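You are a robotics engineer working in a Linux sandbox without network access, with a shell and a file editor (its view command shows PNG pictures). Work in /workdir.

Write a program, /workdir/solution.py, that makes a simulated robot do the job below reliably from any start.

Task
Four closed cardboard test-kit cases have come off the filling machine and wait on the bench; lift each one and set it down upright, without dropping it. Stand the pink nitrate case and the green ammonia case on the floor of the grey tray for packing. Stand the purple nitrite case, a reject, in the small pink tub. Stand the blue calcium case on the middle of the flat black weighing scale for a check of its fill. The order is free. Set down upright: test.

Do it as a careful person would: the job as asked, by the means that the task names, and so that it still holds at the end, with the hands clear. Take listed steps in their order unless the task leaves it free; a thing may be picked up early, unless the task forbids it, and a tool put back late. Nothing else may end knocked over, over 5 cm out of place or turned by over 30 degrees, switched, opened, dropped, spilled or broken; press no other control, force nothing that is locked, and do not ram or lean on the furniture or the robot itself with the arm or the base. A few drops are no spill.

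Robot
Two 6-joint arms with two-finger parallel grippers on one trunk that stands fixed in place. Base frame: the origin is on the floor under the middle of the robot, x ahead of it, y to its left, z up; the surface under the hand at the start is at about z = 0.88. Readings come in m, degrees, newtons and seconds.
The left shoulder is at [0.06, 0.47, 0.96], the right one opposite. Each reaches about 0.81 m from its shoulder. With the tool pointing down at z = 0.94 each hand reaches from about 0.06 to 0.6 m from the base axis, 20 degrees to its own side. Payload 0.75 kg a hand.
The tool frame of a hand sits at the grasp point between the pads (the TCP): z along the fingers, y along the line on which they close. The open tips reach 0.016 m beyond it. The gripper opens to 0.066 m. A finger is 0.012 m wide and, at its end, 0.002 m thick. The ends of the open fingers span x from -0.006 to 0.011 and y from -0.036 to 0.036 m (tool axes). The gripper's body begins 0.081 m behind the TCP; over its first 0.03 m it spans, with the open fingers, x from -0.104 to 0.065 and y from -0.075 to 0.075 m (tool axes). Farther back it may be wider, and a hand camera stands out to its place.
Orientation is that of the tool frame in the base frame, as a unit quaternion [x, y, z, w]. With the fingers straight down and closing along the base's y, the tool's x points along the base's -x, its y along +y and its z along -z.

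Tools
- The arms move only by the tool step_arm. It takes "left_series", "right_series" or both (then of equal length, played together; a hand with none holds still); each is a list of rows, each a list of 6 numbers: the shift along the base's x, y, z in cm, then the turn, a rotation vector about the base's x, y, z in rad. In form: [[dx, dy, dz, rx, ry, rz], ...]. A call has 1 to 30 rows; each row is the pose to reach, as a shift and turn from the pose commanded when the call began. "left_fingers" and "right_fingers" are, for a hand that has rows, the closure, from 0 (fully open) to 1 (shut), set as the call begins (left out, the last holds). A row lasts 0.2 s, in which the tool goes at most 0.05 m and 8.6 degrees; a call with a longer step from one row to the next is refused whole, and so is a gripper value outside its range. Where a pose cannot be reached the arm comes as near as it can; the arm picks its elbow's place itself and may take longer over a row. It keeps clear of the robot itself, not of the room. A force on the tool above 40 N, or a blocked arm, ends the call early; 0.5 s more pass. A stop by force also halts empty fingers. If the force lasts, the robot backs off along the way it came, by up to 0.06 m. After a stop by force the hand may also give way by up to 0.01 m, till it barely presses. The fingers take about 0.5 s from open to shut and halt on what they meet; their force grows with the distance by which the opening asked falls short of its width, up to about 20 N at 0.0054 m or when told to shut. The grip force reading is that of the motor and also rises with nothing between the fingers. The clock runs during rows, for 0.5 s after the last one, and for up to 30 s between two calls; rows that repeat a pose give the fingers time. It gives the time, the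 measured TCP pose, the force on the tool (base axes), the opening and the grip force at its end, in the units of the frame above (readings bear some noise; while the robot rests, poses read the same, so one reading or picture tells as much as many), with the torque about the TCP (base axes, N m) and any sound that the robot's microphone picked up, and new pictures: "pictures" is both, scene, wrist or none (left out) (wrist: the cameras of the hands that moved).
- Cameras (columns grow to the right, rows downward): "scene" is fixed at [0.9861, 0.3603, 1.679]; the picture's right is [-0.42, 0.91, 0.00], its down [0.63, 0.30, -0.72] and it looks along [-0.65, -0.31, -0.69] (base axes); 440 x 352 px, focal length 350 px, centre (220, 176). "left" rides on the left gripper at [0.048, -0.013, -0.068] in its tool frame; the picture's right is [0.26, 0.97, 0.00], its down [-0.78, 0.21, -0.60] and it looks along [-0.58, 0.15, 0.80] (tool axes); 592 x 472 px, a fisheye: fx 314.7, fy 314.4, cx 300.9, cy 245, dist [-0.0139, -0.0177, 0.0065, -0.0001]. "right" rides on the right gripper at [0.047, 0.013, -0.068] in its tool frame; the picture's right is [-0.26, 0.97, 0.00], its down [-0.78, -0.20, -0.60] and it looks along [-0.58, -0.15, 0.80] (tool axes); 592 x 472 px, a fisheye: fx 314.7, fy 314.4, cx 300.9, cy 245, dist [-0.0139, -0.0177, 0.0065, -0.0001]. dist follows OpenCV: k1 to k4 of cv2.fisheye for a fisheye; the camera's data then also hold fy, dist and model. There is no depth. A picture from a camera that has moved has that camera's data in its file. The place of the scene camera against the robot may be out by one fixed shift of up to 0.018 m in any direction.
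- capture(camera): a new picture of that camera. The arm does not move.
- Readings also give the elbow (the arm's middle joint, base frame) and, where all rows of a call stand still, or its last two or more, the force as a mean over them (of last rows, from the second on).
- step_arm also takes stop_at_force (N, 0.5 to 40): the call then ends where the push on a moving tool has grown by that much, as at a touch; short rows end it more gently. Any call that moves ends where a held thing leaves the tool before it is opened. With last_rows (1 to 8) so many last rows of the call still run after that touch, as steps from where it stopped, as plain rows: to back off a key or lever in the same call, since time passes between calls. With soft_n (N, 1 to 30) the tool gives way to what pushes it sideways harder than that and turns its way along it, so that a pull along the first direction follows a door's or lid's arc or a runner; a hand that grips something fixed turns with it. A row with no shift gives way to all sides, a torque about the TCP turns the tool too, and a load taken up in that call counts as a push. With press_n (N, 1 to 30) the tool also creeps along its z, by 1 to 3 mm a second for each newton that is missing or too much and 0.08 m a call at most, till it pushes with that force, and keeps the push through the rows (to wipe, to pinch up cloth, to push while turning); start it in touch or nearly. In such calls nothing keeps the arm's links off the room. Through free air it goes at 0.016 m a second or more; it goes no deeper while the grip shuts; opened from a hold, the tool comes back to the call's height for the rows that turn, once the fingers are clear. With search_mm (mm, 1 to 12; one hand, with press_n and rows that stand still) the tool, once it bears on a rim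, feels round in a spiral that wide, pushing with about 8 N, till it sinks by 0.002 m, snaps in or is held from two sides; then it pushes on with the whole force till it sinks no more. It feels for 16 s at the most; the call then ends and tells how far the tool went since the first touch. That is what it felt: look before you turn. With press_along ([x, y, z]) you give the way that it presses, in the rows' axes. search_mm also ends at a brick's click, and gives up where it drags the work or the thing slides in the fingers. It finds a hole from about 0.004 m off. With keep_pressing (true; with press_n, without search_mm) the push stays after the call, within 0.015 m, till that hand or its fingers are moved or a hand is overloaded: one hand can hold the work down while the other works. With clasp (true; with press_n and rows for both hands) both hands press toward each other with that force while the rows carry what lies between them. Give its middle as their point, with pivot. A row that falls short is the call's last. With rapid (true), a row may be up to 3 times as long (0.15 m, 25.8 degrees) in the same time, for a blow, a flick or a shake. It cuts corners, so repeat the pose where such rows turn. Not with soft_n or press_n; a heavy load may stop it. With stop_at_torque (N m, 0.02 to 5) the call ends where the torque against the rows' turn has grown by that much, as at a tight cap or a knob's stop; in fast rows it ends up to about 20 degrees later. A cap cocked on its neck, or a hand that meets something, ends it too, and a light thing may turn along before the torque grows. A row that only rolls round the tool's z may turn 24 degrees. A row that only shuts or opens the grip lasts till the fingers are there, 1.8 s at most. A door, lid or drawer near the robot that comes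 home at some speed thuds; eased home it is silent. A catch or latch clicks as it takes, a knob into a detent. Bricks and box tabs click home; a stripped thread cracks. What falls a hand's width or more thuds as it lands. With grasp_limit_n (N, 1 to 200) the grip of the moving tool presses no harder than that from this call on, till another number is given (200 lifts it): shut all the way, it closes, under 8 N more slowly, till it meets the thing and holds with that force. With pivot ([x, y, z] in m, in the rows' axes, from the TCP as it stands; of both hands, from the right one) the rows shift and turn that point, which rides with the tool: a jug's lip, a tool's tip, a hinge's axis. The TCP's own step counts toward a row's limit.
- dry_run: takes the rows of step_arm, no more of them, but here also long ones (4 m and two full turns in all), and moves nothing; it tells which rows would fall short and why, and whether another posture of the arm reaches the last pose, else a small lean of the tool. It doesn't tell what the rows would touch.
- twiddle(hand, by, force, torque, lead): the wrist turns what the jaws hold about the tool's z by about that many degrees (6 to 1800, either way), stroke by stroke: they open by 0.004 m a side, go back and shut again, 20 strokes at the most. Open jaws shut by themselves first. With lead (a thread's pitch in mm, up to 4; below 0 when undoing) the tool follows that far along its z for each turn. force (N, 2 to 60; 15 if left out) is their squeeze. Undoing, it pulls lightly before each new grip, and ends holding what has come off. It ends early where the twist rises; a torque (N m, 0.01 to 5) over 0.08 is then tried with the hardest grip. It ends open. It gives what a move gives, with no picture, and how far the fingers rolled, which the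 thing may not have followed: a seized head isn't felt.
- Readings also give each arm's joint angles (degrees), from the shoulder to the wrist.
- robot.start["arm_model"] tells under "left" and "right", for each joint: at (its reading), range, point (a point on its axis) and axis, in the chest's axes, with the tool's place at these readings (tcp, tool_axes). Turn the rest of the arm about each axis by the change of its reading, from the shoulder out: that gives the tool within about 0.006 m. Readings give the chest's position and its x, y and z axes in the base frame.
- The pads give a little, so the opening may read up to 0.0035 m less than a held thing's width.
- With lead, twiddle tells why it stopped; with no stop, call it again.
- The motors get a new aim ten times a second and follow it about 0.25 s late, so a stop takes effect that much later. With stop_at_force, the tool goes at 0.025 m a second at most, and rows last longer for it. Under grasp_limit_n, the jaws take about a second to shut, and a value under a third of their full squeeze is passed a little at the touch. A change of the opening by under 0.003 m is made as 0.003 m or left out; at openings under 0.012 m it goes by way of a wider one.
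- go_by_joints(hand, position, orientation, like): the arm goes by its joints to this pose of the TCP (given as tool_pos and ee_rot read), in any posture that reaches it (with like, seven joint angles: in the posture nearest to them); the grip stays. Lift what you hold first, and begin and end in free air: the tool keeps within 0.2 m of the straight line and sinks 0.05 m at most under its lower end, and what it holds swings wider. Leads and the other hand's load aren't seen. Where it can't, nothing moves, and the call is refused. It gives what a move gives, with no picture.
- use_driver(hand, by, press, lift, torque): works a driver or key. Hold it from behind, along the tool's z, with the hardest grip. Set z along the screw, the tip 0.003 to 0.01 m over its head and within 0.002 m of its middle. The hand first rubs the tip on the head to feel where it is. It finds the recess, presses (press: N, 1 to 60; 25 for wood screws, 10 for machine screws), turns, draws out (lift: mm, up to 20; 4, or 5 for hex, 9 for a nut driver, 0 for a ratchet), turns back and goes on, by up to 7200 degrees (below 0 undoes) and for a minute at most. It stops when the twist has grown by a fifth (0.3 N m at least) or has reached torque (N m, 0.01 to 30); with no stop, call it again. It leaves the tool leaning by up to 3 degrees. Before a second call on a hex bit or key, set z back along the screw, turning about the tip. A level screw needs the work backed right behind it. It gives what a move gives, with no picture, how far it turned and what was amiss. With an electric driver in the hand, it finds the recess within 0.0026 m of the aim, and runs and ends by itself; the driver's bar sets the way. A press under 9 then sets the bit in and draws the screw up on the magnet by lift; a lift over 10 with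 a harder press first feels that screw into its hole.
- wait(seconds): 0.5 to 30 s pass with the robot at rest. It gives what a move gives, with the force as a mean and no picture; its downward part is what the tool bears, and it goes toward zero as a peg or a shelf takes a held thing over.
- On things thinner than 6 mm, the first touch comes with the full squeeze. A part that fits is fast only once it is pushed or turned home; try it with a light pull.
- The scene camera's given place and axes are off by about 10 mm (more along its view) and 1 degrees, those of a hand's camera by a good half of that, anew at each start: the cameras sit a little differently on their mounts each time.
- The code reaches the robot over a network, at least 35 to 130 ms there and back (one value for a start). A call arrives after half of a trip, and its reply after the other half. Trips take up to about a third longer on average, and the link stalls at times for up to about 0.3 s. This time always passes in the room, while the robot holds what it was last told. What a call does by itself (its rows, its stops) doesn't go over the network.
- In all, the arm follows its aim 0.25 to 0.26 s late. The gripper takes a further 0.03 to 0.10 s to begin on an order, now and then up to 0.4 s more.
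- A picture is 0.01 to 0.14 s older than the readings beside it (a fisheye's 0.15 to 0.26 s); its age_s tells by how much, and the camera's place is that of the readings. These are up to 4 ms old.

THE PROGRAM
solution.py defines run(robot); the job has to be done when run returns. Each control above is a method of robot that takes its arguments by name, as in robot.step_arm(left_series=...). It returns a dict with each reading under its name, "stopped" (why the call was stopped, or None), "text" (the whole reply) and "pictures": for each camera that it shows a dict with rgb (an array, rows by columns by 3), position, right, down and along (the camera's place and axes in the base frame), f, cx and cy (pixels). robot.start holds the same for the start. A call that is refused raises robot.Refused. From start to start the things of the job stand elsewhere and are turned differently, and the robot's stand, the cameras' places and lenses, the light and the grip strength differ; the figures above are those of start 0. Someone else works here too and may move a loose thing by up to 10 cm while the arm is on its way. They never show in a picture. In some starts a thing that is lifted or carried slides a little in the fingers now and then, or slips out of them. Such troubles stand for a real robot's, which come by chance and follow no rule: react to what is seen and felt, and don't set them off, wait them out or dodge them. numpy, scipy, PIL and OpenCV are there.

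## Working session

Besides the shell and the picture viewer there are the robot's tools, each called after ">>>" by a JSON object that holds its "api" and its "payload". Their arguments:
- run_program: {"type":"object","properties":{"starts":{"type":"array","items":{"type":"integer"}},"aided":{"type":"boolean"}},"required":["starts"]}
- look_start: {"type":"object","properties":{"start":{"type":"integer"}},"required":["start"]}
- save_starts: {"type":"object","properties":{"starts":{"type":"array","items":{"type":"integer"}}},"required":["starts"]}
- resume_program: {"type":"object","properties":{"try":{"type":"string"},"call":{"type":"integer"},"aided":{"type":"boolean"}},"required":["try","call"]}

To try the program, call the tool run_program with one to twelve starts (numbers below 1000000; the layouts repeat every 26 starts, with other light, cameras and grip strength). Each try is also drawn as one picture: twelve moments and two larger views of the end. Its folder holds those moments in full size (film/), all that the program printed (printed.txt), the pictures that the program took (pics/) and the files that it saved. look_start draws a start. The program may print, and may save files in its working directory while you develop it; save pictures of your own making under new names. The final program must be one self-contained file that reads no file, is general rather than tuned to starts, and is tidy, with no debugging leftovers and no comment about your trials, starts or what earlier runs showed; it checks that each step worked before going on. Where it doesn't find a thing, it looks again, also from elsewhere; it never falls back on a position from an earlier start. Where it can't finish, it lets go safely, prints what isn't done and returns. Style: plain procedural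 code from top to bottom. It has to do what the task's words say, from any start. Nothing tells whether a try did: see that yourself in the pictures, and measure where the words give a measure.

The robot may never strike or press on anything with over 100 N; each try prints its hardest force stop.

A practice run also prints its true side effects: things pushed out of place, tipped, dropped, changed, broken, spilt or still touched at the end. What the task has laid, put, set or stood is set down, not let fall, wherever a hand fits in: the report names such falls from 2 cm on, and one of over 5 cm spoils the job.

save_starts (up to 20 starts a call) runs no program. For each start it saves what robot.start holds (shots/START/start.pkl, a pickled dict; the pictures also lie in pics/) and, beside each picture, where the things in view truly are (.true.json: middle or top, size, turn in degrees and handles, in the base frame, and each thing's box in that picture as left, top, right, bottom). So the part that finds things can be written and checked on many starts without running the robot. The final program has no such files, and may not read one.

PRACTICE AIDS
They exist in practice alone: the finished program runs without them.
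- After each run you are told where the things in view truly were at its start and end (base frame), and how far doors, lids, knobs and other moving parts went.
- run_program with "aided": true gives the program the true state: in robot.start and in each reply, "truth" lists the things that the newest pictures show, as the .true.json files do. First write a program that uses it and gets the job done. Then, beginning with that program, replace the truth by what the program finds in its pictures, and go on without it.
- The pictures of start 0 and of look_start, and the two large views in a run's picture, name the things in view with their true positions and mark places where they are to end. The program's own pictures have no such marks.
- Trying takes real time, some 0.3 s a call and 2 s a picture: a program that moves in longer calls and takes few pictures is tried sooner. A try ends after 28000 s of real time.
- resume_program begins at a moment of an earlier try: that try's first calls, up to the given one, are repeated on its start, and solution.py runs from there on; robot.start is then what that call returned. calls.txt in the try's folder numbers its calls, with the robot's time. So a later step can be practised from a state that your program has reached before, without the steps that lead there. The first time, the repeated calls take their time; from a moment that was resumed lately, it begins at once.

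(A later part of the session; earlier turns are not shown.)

```bash
cd /workdir && ls -la . src dev runs && cat src/00_head.py src/10_see.py
```

```text
.:
total 72
drwxr-xr-x  9 agent agent  4096 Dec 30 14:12 .
drwxr-xr-x 22 root  root   4096 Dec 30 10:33 ..
drwxr-xr-x  2 agent agent  4096 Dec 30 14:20 dev
drwxr-xr-x  2 agent agent  4096 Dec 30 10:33 pics
drwxr-xr-x 11 agent agent  4096 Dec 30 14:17 runs
-rw-r--r--  1 agent agent   530 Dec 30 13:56 sheet.py
drwxr-xr-x 42 agent agent  4096 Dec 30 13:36 shots
-rw-r--r--  1 agent agent 26439 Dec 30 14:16 solution.py
drwxr-xr-x  2 agent agent  4096 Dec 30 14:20 src
drwxr-xr-x  3 agent agent  4096 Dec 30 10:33 start0
-rw-r--r--  1 agent agent   920 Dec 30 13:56 summ.py
drwxr-xr-x  2 agent agent  4096 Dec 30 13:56 tmp

dev:
total 48
drwxr-xr-x 2 agent agent 4096 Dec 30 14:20 .
drwxr-xr-x 9 agent agent 4096 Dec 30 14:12 ..
-rw-r--r-- 1 agent agent 1280 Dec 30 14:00 base.py
-rw-r--r-- 1 agent agent 1048 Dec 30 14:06 cam.py
-rw-r--r-- 1 agent agent 1495 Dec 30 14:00 e1.py
-rw-r--r-- 1 agent agent  671 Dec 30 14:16 e2.py
-rw-r--r-- 1 agent agent 3772 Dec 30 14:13 fingerfit.py
-rw-r--r-- 1 agent agent 1720 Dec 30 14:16 lib.py
-rw-r--r-- 1 agent agent  767 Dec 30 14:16 rec.py
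-rw-r--r-- 1 agent agent 1464 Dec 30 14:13 show.py
-rw-r--r-- 1 agent agent 1152 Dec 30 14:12 t1.py
-rw-r--r-- 1 agent agent 1442 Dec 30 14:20 t2.py

runs:
total 44
drwxr-xr-x 11 agent agent 4096 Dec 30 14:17 .
drwxr-xr-x  9 agent agent 4096 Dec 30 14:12 ..
drwxr-xr-x  4 agent agent 4096 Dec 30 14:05 003_start0
drwxr-xr-x  4 agent agent 4096 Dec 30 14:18 004_start14
drwxr-xr-x  4 agent agent 4096 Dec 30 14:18 004_start17
drwxr-xr-x  4 agent agent 4096 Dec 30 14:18 004_start20
drwxr-xr-x  4 agent agent 4096 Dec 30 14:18 004_start31
drwxr-xr-x  4 agent agent 4096 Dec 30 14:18 004_start35
drwxr-xr-x  4 agent agent 4096 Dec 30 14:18 004_start4
drwxr-xr-x  4 agent agent 4096 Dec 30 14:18 004_start6
drwxr-xr-x  4 agent agent 4096 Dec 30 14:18 004_start8

src:
total 44
drwxr-xr-x 2 agent agent  4096 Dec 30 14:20 .
drwxr-xr-x 9 agent agent  4096 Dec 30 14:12 ..
-rw-r--r-- 1 agent agent  3461 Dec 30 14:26 00_head.py
-rw-r--r-- 1 agent agent 17362 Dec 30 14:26 10_see.py
-rw-r--r-- 1 agent agent  7875 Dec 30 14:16 20_arm.py
-rw-r--r-- 1 agent agent  3394 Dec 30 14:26 30_world.py
"""Stand four test-kit cases in the tray, in the tub and on the scale.

Lengths are in metres and angles in radians; places are in the base frame.
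"""
from types import SimpleNamespace

import cv2
import numpy as np
from scipy.optimize import least_squares
from scipy.spatial.transform import Rotation

BENCH = 0.88
BENCH_X, BENCH_Y = (0.21, 0.82), (-0.64, 0.64)
DEG = np.pi / 180
UP = np.array([0.0, 0.0, 1.0])

CASES = ("nitrate", "ammonia", "nitrite", "calcium")
GOALS = {"nitrate": "tray", "ammonia": "tray", "nitrite": "tub", "calcium": "scale"}
CASE_SIZE = np.array([0.085, 0.045, 0.12])

# Length, width, height, corner radius, and how far the foot is drawn in.
SHAPES = {name: (*CASE_SIZE, 0.0, 0.0) for name in CASES}
SHAPES.update(tray=(0.30, 0.20, 0.10, 0.035, 0.012), tub=(0.18, 0.14, 0.08, 0.03, 0.01),
              scale=(0.22, 0.17, 0.018, 0.012, 0.0), drill=(0.135, 0.062, 0.06, 0.0, 0.0))
DRILL_HEAD = BENCH + 0.17

# Hue and its spread in degrees, and least strength, in the plane of log(R/G), log(B/G).
COLOURS = {"nitrate": (29, 14, 0.28), "nitrite": (64, 19, 0.22), "calcium": (120, 30, 0.24),
           "ammonia": (-124, 28, 0.28), "tub": (-5, 19, 0.27), "drill": (-55, 16, 0.68)}

# Outline of an open finger as the hand camera sees it, in the tool frame.
FINGER_OUTLINE = np.array([[0.0167, 0.049, -0.02], [0.0098, 0.033, 0.016],
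                           [-0.0004, 0.033, 0.016], [-0.0196, 0.0377, -0.04]])
OPEN_WIDTH = 0.066


# ---------------------------------------------------------------- geometry

def turn(vector):
    return Rotation.from_rotvec(vector).as_matrix()


def turn_of(matrix):
    return Rotation.from_matrix(matrix).as_rotvec()


def about_z(angle):
    c, s = np.cos(angle), np.sin(angle)
    return np.array([[c, -s, 0.0], [s, c, 0.0], [0.0, 0.0, 1.0]])


def wrap(angle, period=2 * np.pi):
    return (angle + period / 2) % period - period / 2


def length(vectors):
    return np.linalg.norm(vectors, axis=-1)


def ramp(value, low, high):
    return np.clip((value - low) / (high - low), 0, 1)


def make_thing(name, x, y, yaw, z=None):
    """A thing stands with the middle of its foot at pos and is turned by rot."""
    if z is None:
        z = DRILL_HEAD if name == "drill" else BENCH
    return SimpleNamespace(name=name, pos=np.array([x, y, z], float), rot=about_z(yaw), shape=SHAPES[name])


def yaw_of(thing):
    return np.arctan2(thing.rot[1, 0], thing.rot[0, 0])


def rim_of(shape, inset=0.0):
    """Corners of a shape's outline, counter-clockwise."""
    a, b, _, radius, _ = shape
    steps = np.linspace(0, np.pi / 2, 4) if radius else [0.0]
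    corners = []
    for quarter, signs in enumerate(((1, 1), (-1, 1), (-1, -1), (1, -1))):
        centre = (np.array([a, b]) / 2 - radius - inset) * signs
        corners += [centre + radius * np.array([np.cos(t + quarter * np.pi / 2), np.sin(t + quarter * np.pi / 2)])
                    for t in steps]
    return np.array(corners)


def distance_to(thing, points):
    """Distance of points from a thing taken as solid; below zero inside it."""
    a, b, height, radius, _ = thing.shape
    local = (points - thing.pos) @ thing.rot
    flat = np.abs(local[..., :2]) - (np.array([a, b]) / 2 - radius)
    side = length(np.maximum(flat, 0)) + np.minimum(flat.max(-1), 0) - radius
    over = np.abs(local[..., 2] - height / 2) - height / 2
    return np.hypot(np.maximum(side, 0), np.maximum(over, 0)) + np.minimum(np.maximum(side, over), 0)


# ---------------------------------------------------------------- pictures

def to_pixels(picture, points):
    """Pixels of points that are given in the camera's own axes."""
    x, y, z = np.moveaxis(points, -1, 0)
    if "dist" in picture:
        radius = np.hypot(x, y) + 1e-12
        angle = np.arctan2(radius, z)
        scale = angle * np.polyval([*picture["dist"][::-1], 1], np.minimum(angle, 1.3) ** 2) / radius
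    else:
        scale = 1 / np.maximum(z, 1e-3)
    return np.stack([picture["cx"] + picture["f"] * scale * x,
                     picture["cy"] + picture.get("fy", picture["f"]) * scale * y], -1)


def project(view, points):
    return to_pixels(view.picture, (points - view.pos) @ view.rot)


def sample(image, pixels):
    """Values of an image at pixels; zero outside it."""
    grid = pixels.reshape(-1, pixels.shape[-2], 2).astype(np.float32)
    values = cv2.remap(image, grid[..., 0], grid[..., 1], cv2.INTER_LINEAR)
    return values.reshape(pixels.shape[:-1] + image.shape[2:])


def camera_axes(picture):
    u, _, v = np.linalg.svd(np.array([picture["right"], picture["down"], picture["along"]]).T)
    return u @ v


def colour_maps(rgb, usable):
    """How much each pixel looks like each thing, balanced on the colour of the wood."""
    smooth = cv2.GaussianBlur(rgb.astype(np.float32), (0, 0), 0.8) + 6
    a, b = np.log(smooth[..., 0] / smooth[..., 1]), np.log(smooth[..., 2] / smooth[..., 1])
    light = smooth.mean(2)
    wood = (usable > 0) & (light > 110) & (np.abs(a - 0.22) < 0.16) & (np.abs(b + 0.42) < 0.18)
    if wood.sum() > 2000:
        wood_a, wood_b, wood_light = np.median(a[wood]), np.median(b[wood]), np.median(light[wood])
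    else:
        wood_a, wood_b, wood_light = 0.24, -0.38, 160.0
    a, b, light = a - (wood_a - 0.13), b - (wood_b + 0.27), light / wood_light
    strength, hue = np.hypot(a, b), np.arctan2(b, a) / DEG
    maps = {name: ramp(strength, 0.75 * least, 1.25 * least) * ramp(np.abs(wrap(hue - middle, 360)), spread + 4, spread - 4)
            for name, (middle, spread, least) in COLOURS.items()}
    coloured = np.minimum(sum(maps.values()), 1)
    warmth = 0.43 * a - 0.9 * b
    plain = ramp(warmth, 0.23, 0.15) * (1 - coloured)
    maps["wood"] = (1 - coloured - plain) * ramp(light, 0.2, 0.35)
    maps["white"] = plain * ramp(light, 1.0, 1.2)
    maps["tray"] = plain * ramp(light, 0.2, 0.35) - maps["white"] * 0.5
    maps["scale"] = (1 - coloured) * np.maximum(ramp(light, 0.5, 0.35), 0.3 * plain)
    maps["shade"] = np.sqrt(smooth / wood_light)
    return {name: image.astype(np.float32) for name, image in maps.items()}


def finger_points(width=OPEN_WIDTH):
    """Points along the outlines of both fingers, the outline's direction there, and the finger's side."""
    points, ways, sides = [], [], []
    corners = FINGER_OUTLINE - [0, (OPEN_WIDTH - width) / 2, 0]
    for side in (-1, 1):
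        for start, end, count in zip(corners, corners[1:], (14, 4, 14)):
            points.append(np.linspace(start, end, count + 2)[1:-1] * [1, side, 1])
            ways += [(end - start) * [1, side, 1] / length(end - start)] * count
            sides += [side] * count
    return np.vstack(points), np.array(ways), np.array(sides)


def fit_mount(pictures, mount):
    """Where the camera truly sits on the hand, from the open fingers in several of its pictures."""
    red = np.percentile([picture["rgb"][..., 0] for picture in pictures], 75, axis=0)
    red = cv2.GaussianBlur(red.astype(np.float32), (0, 0), 1.0)
    points, ways, sides = finger_points()

    def outline(shift, twist):
        rot = turn(twist) @ mount.rot
        pixels = to_pixels(pictures[0], (points - mount.pos - shift) @ rot)
        along = to_pixels(pictures[0], (points + 1e-4 * ways - mount.pos - shift) @ rot) - pixels
        return pixels, along[..., ::-1] * [-1, 1] * (sides / length(along))[..., None]

    shifts = np.stack(np.meshgrid(np.arange(-15, 16, 1.5), np.arange(-12, 13, 1.5), np.arange(-18, 19, 3.0)), -1).reshape(-1, 3) / 1000
    pixels, normals = outline(shifts[:, None], np.zeros(3))
    contrast = np.clip(sample(red, pixels + 5 * normals) - sample(red, pixels - 5 * normals), -30, 70)
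    error = np.r_[shifts[(contrast @ np.where(points[:, 2] > 0.015, 3, 1)).argmax()], 0, 0, 0]
    for reach in (10, 5, 3):
        pixels, normals = outline(error[:3], error[3:])
        strip = pixels[:, None] + np.arange(-reach, reach + 0.1, 0.25)[:, None] * normals[:, None]
        rise = sample(red, strip + normals[:, None]) - sample(red, strip - normals[:, None])
        target, weight = strip[np.arange(len(strip)), rise.argmax(1)], ramp(rise.max(1), 0, 15)
        error = least_squares(lambda e: np.r_[weight * ((outline(e[:3], e[3:])[0] - target) * normals).sum(1), e[:3] / 0.003, e[3:] / 0.005],
                              error, loss="soft_l1", x_scale=1e-3).x
    return SimpleNamespace(pos=mount.pos + error[:3], rot=turn(error[3:]) @ mount.rot)


def usable_pixels(picture, mount=None, width=OPEN_WIDTH):
    """The part of a picture that shows the room: not the border, the lens's rim or the fingers."""
    rows, columns = picture["rgb"].shape[:2]
    usable = np.zeros((rows, columns), np.uint8)
    usable[2:-2, 2:-2] = 1
    if mount is not None:
        v, u = np.indices(usable.shape)
        usable[np.hypot(u - picture["cx"], v - picture["cy"]) > 318] = 0
        corners = np.vstack([[0.04, 0.066, -0.056], [0.028, 0.060, -0.038], FINGER_OUTLINE,
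                             [-0.034, 0.039, -0.055], [-0.03, 0.035, -0.085], [0.04, 0.07, -0.085]])
        corners = corners - [0, (OPEN_WIDTH - width) / 2, 0]
        outline = np.linspace(corners, np.roll(corners, -1, 0), 8, axis=1).reshape(-1, 3)
        for side in (-1, 1):
            pixels = to_pixels(picture, (outline * [1, side, 1] - mount.pos) @ mount.rot).astype(np.int32)
            cv2.fillPoly(usable, [pixels], 0)
            cv2.polylines(usable, [pixels], True, 0, 7)
    return usable.astype(np.float32)


def make_view(picture, usable, lever=(0.0, 0.0, 0.0)):
    """A picture ready for measuring; lever is the point, in the camera's axes, about which its pose errs."""
    return SimpleNamespace(picture=picture, usable=usable, lever=np.array(lever), maps=colour_maps(picture["rgb"], usable))


def aim(view, pos, rot, doubt):
    """Set a view's expected pose; doubt is its uncertainty in metres and radians."""
    view.pos, view.rot, view.doubt, view.expected = pos, rot, doubt, (pos + rot @ view.lever, rot)


def likeness(view, name):
    return view.maps[name] + 0.8 * view.maps["white"] if name in CASES else view.maps[name]


# ---------------------------------------------------------------- finding things

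def silhouette(view, thing):
    """A mask of the pixels that a thing covers."""
    mask = np.zeros(view.usable.shape, np.uint8)
    pixels = project(view, edges_of(thing, view)[0])
    cv2.fillConvexPoly(mask, cv2.convexHull(np.clip(pixels, -2000, 2000).astype(np.int32)), 1)
    return mask


def evidence_for(view, name, distance):
    """Per pixel, how much it looks like the thing, and how much it speaks for (+) or against (-) it being there."""
    member = view.maps[name]
    if name in CASES:
        apart = cv2.distanceTransform(np.uint8(member < 0.7), cv2.DIST_L2, 3) * distance / view.picture["f"]
        member = member + 0.8 * view.maps["white"] * ramp(apart, 0.02, 0.012)
    return member * view.usable, (1.3 * member - 0.3 - 0.7 * view.maps["wood"]) * view.usable


def search(views, name, centre, span, z=None, screens=(), cell=0.004):
    """The upright pose within span of centre whose silhouettes best cover the thing's colour and no more.

    A box's silhouette is its top plus the sides that face the camera, so the evidence is laid out on
    level slices through the box, and box filters sum it for all places at once.
    """
    margin = max(0.016, 2 * cell)
    a, b, height, _, taper = SHAPES[name]
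    half = np.array([a - taper, b - taper]) / 2
    foot = make_thing(name, 0, 0, 0, z).pos[2]
    count = int((span + length(half) + 2 * margin) / cell)
    ticks = np.arange(-count, count + 1) * cell
    grid = np.stack(np.meshgrid(ticks, ticks, indexing="ij"), -1)
    layers = []
    for view in views:
        distance = length(view.pos - [*centre, foot + height / 2])
        member, evidence = evidence_for(view, name, distance)
        image = np.dstack([evidence + member, -member])
        for screen in screens:
            image[silhouette(view, screen) > 0] = 0
        image = cv2.GaussianBlur(image, (0, 0), 0.4 * cell * view.picture["f"] / distance)
        slices = []
        for level in foot + height * np.array([1.0, 0.9, 0.7, 0.5, 0.3, 0.1]):
            points = np.dstack([grid + centre, np.full(grid.shape[:2], level)])
            slices.append(sample(image, project(view, points)) * distance / np.maximum(length(points - view.pos), 0.05)[..., None] ** 3)
        layers.append((view, np.float32(np.dstack([slices[0] * max(view.pos[2] - foot - height, 0) * cell, np.mean(slices[1:], 0) * height]))))
    best, found = -np.inf, None
    for yaw in np.arange(0, 180, 1500 * cell) * DEG:
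        axes = about_z(yaw)[:2, :2]
        places = grid @ axes.T
        lookup = np.float32(places[..., ::-1] / cell + count)
        score = np.zeros(grid.shape[:2], np.float32)
        for view, layer in layers:
            layer = cv2.split(sample(layer, lookup))
            eye = np.float32((view.pos[:2] - centre) @ axes - grid)
            for top, walls, grow in ((layer[0], layer[2], 0.0), (layer[1], layer[3], margin)):
                steps = np.round((half + grow) / cell - 0.5).astype(int)
                score += cv2.boxFilter(top, -1, tuple(2 * steps[::-1] + 1), normalize=False)
                for axis, size in enumerate(((2 * steps[1] + 1, 1), (1, 2 * steps[0] + 1))):
                    line = cv2.boxFilter(walls, -1, size, normalize=False)
                    for side in (-1, 1):
                        score += np.maximum(side * eye[..., axis] - float(half[axis] + grow), 0) * np.roll(line, -side * steps[axis], axis)
        x, y = np.moveaxis(places + centre, -1, 0)
        on_bench = (x > BENCH_X[0] + half[1] / 2) & (x < BENCH_X[1]) & (y > BENCH_Y[0]) & (y < BENCH_Y[1])
        score[~on_bench | (length(grid) > span)] = -np.inf
        peak = np.unravel_index(score.argmax(), score.shape)
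        if found is None or score[peak] > best:
            best, found = score[peak], make_thing(name, x[peak], y[peak], yaw, foot)
    return found


def edges_of(thing, view):
    """Points on the edges that the camera sees, their direction, and whether each is on the silhouette."""
    height, taper = thing.shape[2], thing.shape[4]
    top, foot = rim_of(thing.shape), rim_of(thing.shape, taper)
    top, foot = np.c_[top, np.full(len(top), height)], np.c_[foot, np.zeros(len(foot))]
    next_top, next_foot = np.roll(top, -1, 0), np.roll(foot, -1, 0)
    eye = (view.pos - thing.pos) @ thing.rot
    seen = (np.cross(next_foot - foot, top - foot) * (eye - foot)).sum(1) > 0
    top_seen = eye[2] > height
    lines = []
    for i, (face, before) in enumerate(zip(seen, np.roll(seen, 1))):
        if face:
            lines += [(foot[i], next_foot[i], True), (next_top[i], top[i], not top_seen)]
        elif top_seen:
            lines.append((top[i], next_top[i], True))
        if face != before:
            lines.append((top[i], foot[i], True) if face else (foot[i], top[i], True))
        elif face and thing.name in CASES:
            lines.append((foot[i], top[i], False))
    points, ways, outer = [], [], []
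    for start, end, on_silhouette in lines:
        spacing = max(0.003, 7 * length((start + end) / 2 - eye) / view.picture["f"])
        count = max(1, round(length(end - start) / spacing))
        points.append(start + (end - start) * (np.arange(count)[:, None] + 0.5) / count)
        ways += [(end - start) / length(end - start)] * count
        outer += [on_silhouette] * count
    return np.vstack(points) @ thing.rot.T + thing.pos, np.array(ways) @ thing.rot.T, np.array(outer)


def hidden(view, points, others):
    """Which points lie behind other things, or behind the wall of a container that they are in."""
    way = view.pos - points
    sight = points[:, None] + (way / length(way)[:, None])[:, None] * np.linspace(0.008, 0.3, 24)[:, None]
    sight = np.where((length(sight - points[:, None]) < length(way)[:, None])[..., None], sight, view.pos)
    covered = np.zeros(len(points), bool)
    for other in others:
        gap = distance_to(other, sight)
        behind = (gap < 0.002).any(1)
        if other.name in ("tray", "tub"):
            walled = ((gap > 0) & (sight[..., 2] < other.pos[2] + other.shape[2] + 0.008) & (gap > sight[..., 2] - other.pos[2] - other.shape[2] + 1e-4)).any(1)
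            behind = np.where(distance_to(other, points * [1, 1, 0] + UP * (BENCH + 0.03)) < -0.005, walled, behind)
        covered |= behind
    return covered


def find_edges(view, thing, others, reach):
    """Look across each expected edge, up to reach pixels, for where it shows in the picture."""
    points, ways, outer = edges_of(thing, view)
    pixels = project(view, points)
    along = project(view, points + 1e-4 * ways) - pixels
    normals = np.c_[-along[:, 1], along[:, 0]] / (length(along)[:, None] + 1e-12)
    keep = sample(view.usable, pixels[:, None] + normals[:, None] * np.array([-4, 0, 4])[:, None]).min(1) > 0.9
    keep &= ~hidden(view, points, others) & (outer | (reach <= 4))
    if not keep.any():
        return None
    points, pixels, normals, outer = points[keep], pixels[keep], normals[keep], outer[keep]
    offsets = np.arange(-reach - 4, reach + 4.1, 0.5)
    strip = pixels[:, None] + offsets[:, None] * normals[:, None]
    member, shade, usable = (sample(image, strip) for image in (likeness(view, thing.name), view.maps["shade"], view.usable))
    total = np.cumsum(member, 1)
    leaving = (2 * total[:, 8:-8] - total[:, :-16] - total[:, 16:]) / 8
    step = length(shade[:, 10:-6] - shade[:, 6:-10])
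    quality = np.where(outer[:, None], np.maximum(leaving, -0.3), 0) + np.minimum(step, 0.6) * (2.0 if reach <= 4 else 0.7)
    quality *= (usable[:, :-16] > 0.9) & (usable[:, 16:] > 0.9)
    offsets = offsets[8:-8]
    pick = (quality * (1 - 0.3 * (offsets / reach) ** 2)).argmax(1)
    weight = ramp(quality[np.arange(len(pick)), pick], 0.08, 0.5)
    return SimpleNamespace(local=(points - thing.pos) @ thing.rot, target=pixels + offsets[pick, None] * normals,
                           normals=normals, weight=weight, offset=offsets[pick], outer=outer)


def refine(views, things, loose, reaches, screens=()):
    """Shift the cameras, and the loose things, till the things' edges lie on those in the pictures.

    loose gives, by a thing's name, how far it may shift and turn (six numbers).
    """
    items = [*views, *things]
    doubts = np.array([np.repeat(v.doubt, 3) for v in views] + [loose.get(t.name, [0] * 6) for t in things]) + 1e-6
    priors = [v.expected for v in views] + [(t.pos, t.rot) for t in things]
    levers = [v.lever for v in views] + [np.zeros(3)] * len(things)
    for reach in reaches:
        found = []
        for i, view in enumerate(views):
            for j, thing in enumerate(things, len(views)):
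                others = [t for t in (*things, *screens) if t is not thing]
                edges = find_edges(view, thing, others, reach if "dist" in view.picture else max(3, reach // 3))
                if edges:
                    found.append((i, j, edges))
        for tolerance in (0.5 * reach, 0.3 * reach, 0.2 * reach + 0.3):
            pivots = [item.pos + item.rot @ lever for item, lever in zip(items, levers)]
            drift = np.array([[*(pivot - pos), *turn_of(item.rot @ rot.T)] for item, pivot, (pos, rot) in zip(items, pivots, priors)])
            matrix, vector = np.diag(doubts.ravel() ** -2), -(drift / doubts ** 2).ravel()
            for i, j, edges in found:
                view, thing = items[i], items[j]
                points = edges.local @ thing.rot.T + thing.pos
                pixels = project(view, points)
                miss = ((edges.target - pixels) * edges.normals).sum(1)
                slope = ((project(view, points + 1e-5 * np.eye(3)[:, None]) - pixels) * edges.normals).sum(2).T / 1e-5
                rows = np.c_[-slope, -np.cross(points - pivots[i], slope), slope, np.cross(points - thing.pos, slope)]
                weight = edges.weight / (1 + (miss / tolerance) ** 2) ** 2 / (1.5 + 0.35 * reach) ** 2
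                index = np.r_[6 * i:6 * i + 6, 6 * j:6 * j + 6]
                matrix[np.ix_(index, index)] += rows.T @ (rows * weight[:, None])
                vector[index] += rows.T @ (miss * weight)
            for item, pivot, lever, change in zip(items, pivots, levers, np.linalg.solve(matrix, vector).reshape(-1, 6)):
                item.rot = turn(change[3:]) @ item.rot
                item.pos = pivot + change[:3] - item.rot @ lever


def agreement(view, thing, others=()):
    """The share of a thing's visible edge points that show where they should, and how many there are."""
    edges = find_edges(view, thing, [t for t in others if t.name != thing.name], 4)
    if not edges:
        return 0.0, 0
    return float(np.mean(edges.weight * (np.abs(edges.offset) <= 2))), len(edges.weight)
```

```bash
cd /workdir && cat src/20_arm.py src/30_world.py
```

```text
# ---------------------------------------------------------------- the arms
#
# A place of the hand is [x, y, z, heading, lean]: the middle between the pads, the
# direction in which the fingers lean away from straight down, and by how much.

PAD = np.array([0.0045, 0.0, 0.008])
TRAVEL_HEIGHT = 1.17


def make_arm(side, start):
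    model = start["arm_model"][side]
    joints = np.array(model["point"])
    arm = SimpleNamespace(side=side, sign=1 if side == "left" else -1, shoulder=joints[1] + start["chest position"],
                          upper=length(joints[3] - joints[1]), fore=length(joints[5] - joints[3]),
                          hand=length(model["tcp"] - joints[5]), offsets=np.zeros(5), sightings=[])
    read_arm(arm, start)
    picture = start["pictures"][side]
    arm.mount = SimpleNamespace(pos=(picture["position"] - arm.pos) @ arm.rot, rot=arm.rot.T @ camera_axes(picture))
    return arm


def read_arm(arm, reply):
    arm.pos = np.array(reply[arm.side + "_tool_pos"], float)
    arm.rot = Rotation.from_quat(reply[arm.side + "_ee_rot"]).as_matrix()
    arm.width = reply[arm.side + "_width"]
    arm.force = np.array(reply[arm.side + "_wrist_force"], float)


def posture(arm, pos, rot):
    """The elbow-up posture for tool poses: joint places and axes, and the margin left to the arm's limits."""
    tool = rot[..., 2]
    wrist = pos - arm.hand * tool
    span = wrist - arm.shoulder
    stretch, out = length(span), length(span[..., :2])
    ahead = span * [1, 1, 0] / out[..., None]
    raised = np.arctan2(span[..., 2], out) + np.arccos(np.clip(
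        (arm.upper ** 2 + stretch ** 2 - arm.fore ** 2) / (2 * arm.upper * stretch), -1, 1))
    elbow = arm.shoulder + arm.upper * (np.cos(raised)[..., None] * ahead + np.sin(raised)[..., None] * UP)
    forearm = (wrist - elbow) / length(wrist - elbow)[..., None]
    across = np.cross(UP, ahead)
    hinge = np.cross(forearm, tool)
    hinge /= length(hinge)[..., None] + 1e-9
    bend, twist, roll = (np.arccos(np.clip((u * v).sum(-1), -1, 1)) / DEG
                         for u, v in ((forearm, tool), (hinge, across), (hinge, rot[..., 1])))
    margin = np.minimum.reduce([arm.upper + arm.fore - 0.004 - stretch, out - 0.07, stretch - 0.16,
                                (raised / DEG - 11) / 300, (bend - 14) / 1000, (122 - bend) / 1000,
                                (140 - twist) / 1000, (155 - roll) / 1000])
    axes = np.stack([np.broadcast_to(UP, tool.shape), across, forearm, hinge, tool], -1)
    return SimpleNamespace(elbow=elbow, wrist=wrist, axes=axes, margin=margin)


def skew(arm, pos, rot):
    """By how much the hand is truly turned against its reading, from the joints' offsets."""
    vectors = posture(arm, pos, rot).axes @ arm.offsets
    return turn(vectors.reshape(-1, 3)).reshape(rot.shape)


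def learn_offsets(arm, views):
    """Fit the joints' offsets to the turns that the hand camera's pictures have shown."""
    for view in views:
        arm.sightings.append((posture(arm, *view.reading).axes, turn_of(view.rot @ arm.mount.rot.T @ view.reading[1].T)))
    axes, turns = map(np.array, zip(*arm.sightings))
    weights = np.ones(len(axes))
    for _ in range(4):
        rows = np.vstack([(axes * weights[:, None, None]).reshape(-1, 3, 5).reshape(-1, 5), np.diag([0.8, 0.6, 0.3, 0.3, 0.3])])
        arm.offsets = np.linalg.lstsq(rows, np.r_[(turns * weights[:, None]).ravel(), np.zeros(5)], rcond=None)[0]
        weights = 1 / np.hypot(1, length(axes @ arm.offsets - turns) / (1.2 * DEG))


def true_pose(places):
    heading, lean = places[..., 3], places[..., 4]
    side = np.stack([-np.sin(heading), np.cos(heading), 0 * heading], -1)
    tool = np.stack([np.sin(lean) * np.cos(heading), np.sin(lean) * np.sin(heading), -np.cos(lean)], -1)
    rot = np.stack([np.cross(side, tool), side, tool], -1)
    return places[..., :3] - rot @ PAD, rot


def reading_for(arm, places):
    """What the arm reads when its hand truly is at these places."""
    pos, rot = true_pose(places)
    return pos, np.swapaxes(skew(arm, pos, rot), -1, -2) @ rot


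def hand_pose(arm):
    return arm.pos, skew(arm, arm.pos, arm.rot) @ arm.rot


def place_of(arm):
    pos, rot = hand_pose(arm)
    heading = np.arctan2(-rot[0, 1], rot[1, 1])
    return np.r_[pos + rot @ PAD, heading, np.arctan2(rot[:2, 2] @ about_z(heading)[:2, 0], -rot[2, 2])]


def bearing(arm, points):
    return np.arctan2(points[..., 1] - arm.shoulder[1], points[..., 0] - arm.shoulder[0])


def ease(arm, places):
    return posture(arm, *reading_for(arm, places)).margin


def raised_to(arm, places, height, lowest):
    """The places at that height, or as near under it as the arm reaches, down to lowest."""
    tries = np.repeat(places[..., None, :], 16, -2)
    tries[..., 2] = np.linspace(np.maximum(height, lowest), lowest, 16, axis=-1)
    fits = ease(arm, tries) > 0.003
    fits[..., -1] = True
    return np.take_along_axis(tries, fits.argmax(-1)[..., None, None], -2)[..., 0, :]


def route(arm, start, end, height):
    """Places from start up to that height, round the shoulder, and down to end."""
    ends = np.array([start, end])
    angle = bearing(arm, ends)
    polar = np.c_[length(ends[:, :2] - arm.shoulder[:2]), angle, ends[:, 2], wrap(ends[:, 3] - angle), ends[:, 4]]
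    radius, angle, z, swing, lean = np.linspace(polar[0], polar[1], 14).T
    over = np.c_[arm.shoulder[0] + radius * np.cos(angle), arm.shoulder[1] + radius * np.sin(angle), z, angle + swing, lean]
    over = raised_to(arm, over, np.maximum(z, height), np.minimum(z, ends[:, 2].min()))
    over[[0, -1], 2] = np.maximum(over[[0, -1], 2], ends[:, 2])
    ends[:, 3] = over[[0, -1], 3]
    return np.vstack([np.linspace(ends[0], over[0], 5)[:-1], over, np.linspace(over[-1], ends[1], 5)[1:]])


def timed(places, speed):
    """Places a row apart along a path, starting and ending gently; speed is in metres a row."""
    places = np.array(places)
    places[:, 3] = np.unwrap(places[:, 3])
    steps = np.diff(places, axis=0)
    cost = np.r_[0, np.cumsum(np.maximum(length(steps[:, :3]), 0.4 * length(steps[:, 3:])) + 1e-9)] / speed
    count = int(np.ceil(cost[-1] + 2))
    pace = np.minimum(np.minimum(np.arange(count) + 1, count - np.arange(count)) / 3, 1)
    marks = np.cumsum(pace) / pace.sum() * cost[-1]
    return np.stack([np.interp(marks, cost, column) for column in places.T], -1)


def step(cell, **orders):
    reply = cell.robot.step_arm(**orders)
    for arm in cell.arms:
        read_arm(arm, reply)
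    return reply


def follow(cell, paths, speed=0.03, **options):
    """Move hands along paths of places, given as pairs of arm and path. False if a call was cut short."""
    rows = [timed(path, speed) for _, path in paths]
    total = max(map(len, rows)) + 1
    for first in range(0, total, 28):
        orders = {}
        for (arm, _), places in zip(paths, rows):
            pos, rot = reading_for(arm, places[np.minimum(np.arange(first, min(first + 28, total)), len(places) - 1)])
            orders[arm.side + "_series"] = np.c_[100 * (pos - arm.pos), turn_of(rot @ arm.rot.T)].tolist()
        reply = step(cell, **orders, **options)
        if reply["stopped"] or any("out of reach" in key for key in reply):
            return False
    return True


def settle(cell, arm, place, within=0.002, tries=3):
    """Make up for the soft joints' lag till the hand is at the place."""
    pos, rot = reading_for(arm, place)
    for _ in range(tries):
        shift, twist = pos - arm.pos, turn_of(rot @ arm.rot.T)
        if length(shift) < within and length(twist) < within / 0.1:
            break
        row = np.r_[100 * shift, twist]
        count = int(max(length(shift) / 0.02, length(twist) / (5 * DEG))) + 1
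        step(cell, **{arm.side + "_series": [(row * min(k + 1, count) / count).tolist() for k in range(count + 1)]})
    return length(pos - arm.pos)


# ---------------------------------------------------------------- keeping track of the bench

UPRIGHT = (0.03, 0.03, 0, 0, 0, 0.5)


def shot_of(arm, picture):
    return SimpleNamespace(arm=arm, picture=picture, reading=(arm.pos, arm.rot), width=arm.width)


def expect(view, doubt):
    """Aim a hand camera's view by the arm's reading and the offsets learnt so far."""
    pos, rot = view.reading
    rot = skew(view.arm, pos, rot) @ rot
    aim(view, pos + rot @ view.arm.mount.pos, rot @ view.arm.mount.rot, doubt)


def hand_view(shot, doubt=(0.003, 1.2 * DEG)):
    mount = shot.arm.mount
    view = make_view(shot.picture, usable_pixels(shot.picture, mount, shot.width), -mount.pos @ mount.rot)
    view.arm, view.reading = shot.arm, shot.reading
    expect(view, doubt)
    return view


def scene_view(cell, picture):
    """The fixed camera's view, without the parts that the arms cover."""
    usable = usable_pixels(picture)
    for arm in cell.arms:
        pos, rot = hand_pose(arm)
        pose = posture(arm, pos, rot)
        balls = [(pos + rot @ point, radius) for point, radius in (
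            ((0, 0, -0.01), 0.05), ((0, 0, -0.08), 0.09), ((-0.07, 0, -0.13), 0.06))]
        balls += [(point, 0.055) for point in np.vstack([np.linspace(arm.shoulder, pose.elbow, 7), np.linspace(pose.elbow, pose.wrist, 8)])]
        for point, radius in balls:
            local = (point - cell.scene.pos) @ cell.scene.rot
            if local[2] > 0.1:
                u, v = to_pixels(picture, local)
                cv2.circle(usable, (int(u), int(v)), int(picture["f"] * radius / local[2]), 0, -1)
    view = make_view(picture, usable)
    aim(view, cell.scene.pos, cell.scene.rot, cell.scene.doubt)
    return view


def well_seen(view, things):
    """Whether enough edges agree with the picture to trust the view's fitted pose."""
    return sum(share * count for share, count in (agreement(view, thing, things) for thing in things)) > 45


def screens_for(name, things):
    """The tray's shaded walls are as dark as the scale, so they are left out when looking for that."""
    return [things["tray"]] if name == "scale" else []


def map_bench(cell, scene, shots):
    """Find all things, the scene camera's true pose and the arms' offsets from the first pictures."""
    hands = [hand_view(shot, (0.003, 3 * DEG)) for shot in shots]
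    views = [scene, *hands]
    middle = np.array([np.mean(BENCH_X), np.mean(BENCH_Y)])
    things = {}
    for name in SHAPES:
        things[name] = search(views, name, middle, 0.68, screens=screens_for(name, things), cell=0.012)
    for reaches, doubt in (((36, 24, 14), 1.5), ((16, 8, 4), 1.0), ((8, 4, 4), 1.0)):
        for name in SHAPES:
            things[name] = search(views, name, things[name].pos[:2], 0.04, screens=screens_for(name, things))
        fitted = [thing for name, thing in things.items() if name != "drill"]
        refine(views, fitted, dict.fromkeys(things, UPRIGHT), reaches, [things["drill"]])
        for arm in cell.arms:
            arm.sightings = []
            own = [view for view in hands if view.arm is arm]
            learn_offsets(arm, [view for view in own if well_seen(view, fitted)] or own)
        for view in hands:
            expect(view, (0.003, doubt * DEG))
    cell.scene = SimpleNamespace(pos=scene.pos, rot=scene.rot, doubt=(0.001, 0.1 * DEG))
    cell.things = things
    return views
```

```bash
cd /workdir && cat dev/lib.py dev/rec.py dev/e2.py dev/t2.py
```

```text
import sys,glob,pickle,json,time
import numpy as np
np.set_printoptions(suppress=True,precision=3,linewidth=170)
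for f in sorted(glob.glob('/workdir/src/*.py')): exec(compile(open(f).read(),f,'exec'))
import show
from show import grid
NAMES={'nitrate test kit':'nitrate','ammonia test kit':'ammonia','nitrite test kit':'nitrite','calcium test kit':'calcium','grey tray':'tray','pink tub':'tub','bench scale':'scale','drill driver':'drill'}
def true_things(T):
    if isinstance(T,int): T=show.truth(T).values()
    out={}
    for o in T:
        if o['name'] in NAMES and 'centre' in o:
            n=NAMES[o['name']]
            out[n]=make_thing(n,*o['centre'][:2],(o['yaw']+(90 if n in('scale','drill') else 0))*DEG, o['centre'][2]-0.06 if n in CASES else None)
    return out
def nominal_mount(c):
    s=1 if c=='left' else -1
    return SimpleNamespace(pos=np.array([0.0475,-0.013*s,-0.068]),rot=camera_axes(dict(right=[0.256*s,0.967,0],down=[-0.776,0.205*s,-0.596],along=[-0.576,0.153*s,0.803])))
def overlay(view,things,sc=1,mask=True):
    im=view.picture['rgb'][:,:,::-1].copy()
    if mask: im[view.usable==0]//=2; im[view.usable==0,0]+=40
    im=cv2.resize(im,None,fx=sc,fy=sc,interpolation=cv2.INTER_CUBIC)
    for t in things:
        for u in project(view,edges_of(t,view)[0]):
            if np.abs(u).max()<3000: cv2.circle(im,tuple(np.round(((u+.5)*sc-.5)*16).astype(int).tolist()),12,(0,255,255) if t.name not in CASES else (0,0,255),-1,cv2.LINE_AA,4)
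    return im
def load(run):
    L=pickle.load(open(f'{run}/log.pkl','rb'))
    for _,_,r in L:
        for p in r['pictures'].values(): p['rgb']=cv2.imdecode(p['rgb'],1)
    return L
def start_of(run): return int(run.rstrip('/').split('start')[-1])


# ---- development recorder
import pickle, time
class Recorder:
    def __init__(self, robot):
        self.robot, self.start, self.Refused, self.log = robot, robot.start, robot.Refused, [('start', {}, robot.start)]
    def __getattr__(self, name):
        def call(**kw):
            r = getattr(self.robot, name)(**kw)
            self.log.append((name, kw, {k: v for k, v in r.items()}))
            return r
        return call
_run = run
def run(robot):
    rec = Recorder(robot)
    try:
        _run(rec)
    finally:
        for _, _, r in rec.log:
            r['pictures'] = {c: dict(p, rgb=cv2.imencode('.webp', p['rgb'], [cv2.IMWRITE_WEBP_QUALITY, 101])[1]) for c, p in r.get('pictures', {}).items()}
        pickle.dump(rec.log, open('log.pkl', 'wb'))
LOOKS = [(0.24, 0.36, 1.19, -12, 0), (0.37, 0.33, 1.17, -25, 0), (0.42, 0.13, 1.16, -42, 28), (0.27, 0.14, 1.17, -65, 5), (0.22, 0.22, 1.18, 15, 0)]
def run(robot):
    cell = SimpleNamespace(robot=robot, arms=[make_arm(s, robot.start) for s in ("left", "right")])
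    for x, y, z, h, l in LOOKS:
        paths = [(a, route(a, place_of(a), np.array([x, y * a.sign, z, h * a.sign * DEG, l * DEG]), TRAVEL_HEIGHT)) for a in cell.arms]
        print([round(ease(a, p).min(), 3) for a, p in paths], follow(cell, paths), [np.round(place_of(a), 3) for a in cell.arms])
        step(cell, left_series=[[0] * 6], right_series=[[0] * 6], pictures="both" if x < 0.25 else "wrist")
from lib import *
def survey_from(L):
    st=L[0][2]
    cell=SimpleNamespace(arms=[make_arm(s,st) for s in('left','right')])
    p=st['pictures']['scene']; cell.scene=SimpleNamespace(pos=p['position'],rot=camera_axes(p),doubt=(0.015,1*DEG))
    shots=[]; scene=None
    for name,kw,r in L:
        if 'left_tool_pos' in r:
            for a in cell.arms: read_arm(a,r)
        for a in cell.arms:
            if a.side in r['pictures']: shots.append(shot_of(a,r['pictures'][a.side]))
        if 'scene' in r['pictures'] and name!='start' and scene is None: scene=scene_view(cell,r['pictures']['scene'])
        if len(shots)>=12: break
    for a in cell.arms: a.mount=fit_mount([s.picture for s in shots if s.arm is a],a.mount)
    views=map_bench(cell,scene,shots)
    return cell,views
def errs(things,T):
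    return ' '.join(f"{n[:7]}({(t.pos[0]-T[n].pos[0])*1e3:.0f},{(t.pos[1]-T[n].pos[1])*1e3:.0f},{wrap(yaw_of(t)-yaw_of(T[n]),np.pi)/DEG:.0f})" for n,t in things.items() if n in T)
if __name__=='__main__':
    ims=[]
    for run_ in sys.argv[1:]:
        t0=time.time(); cell,views=survey_from(load(run_)); T=true_things(start_of(run_))
        print(start_of(run_),errs(cell.things,T),f'{time.time()-t0:.1f}s')
        for a in cell.arms: print('    ',a.offsets/DEG,len(a.sightings),np.array([length(A@a.offsets-w)/DEG for A,w in a.sightings]).round(1))
        ims.append(overlay(views[0],cell.things.values(),1.3))
    grid(ims,4)
```

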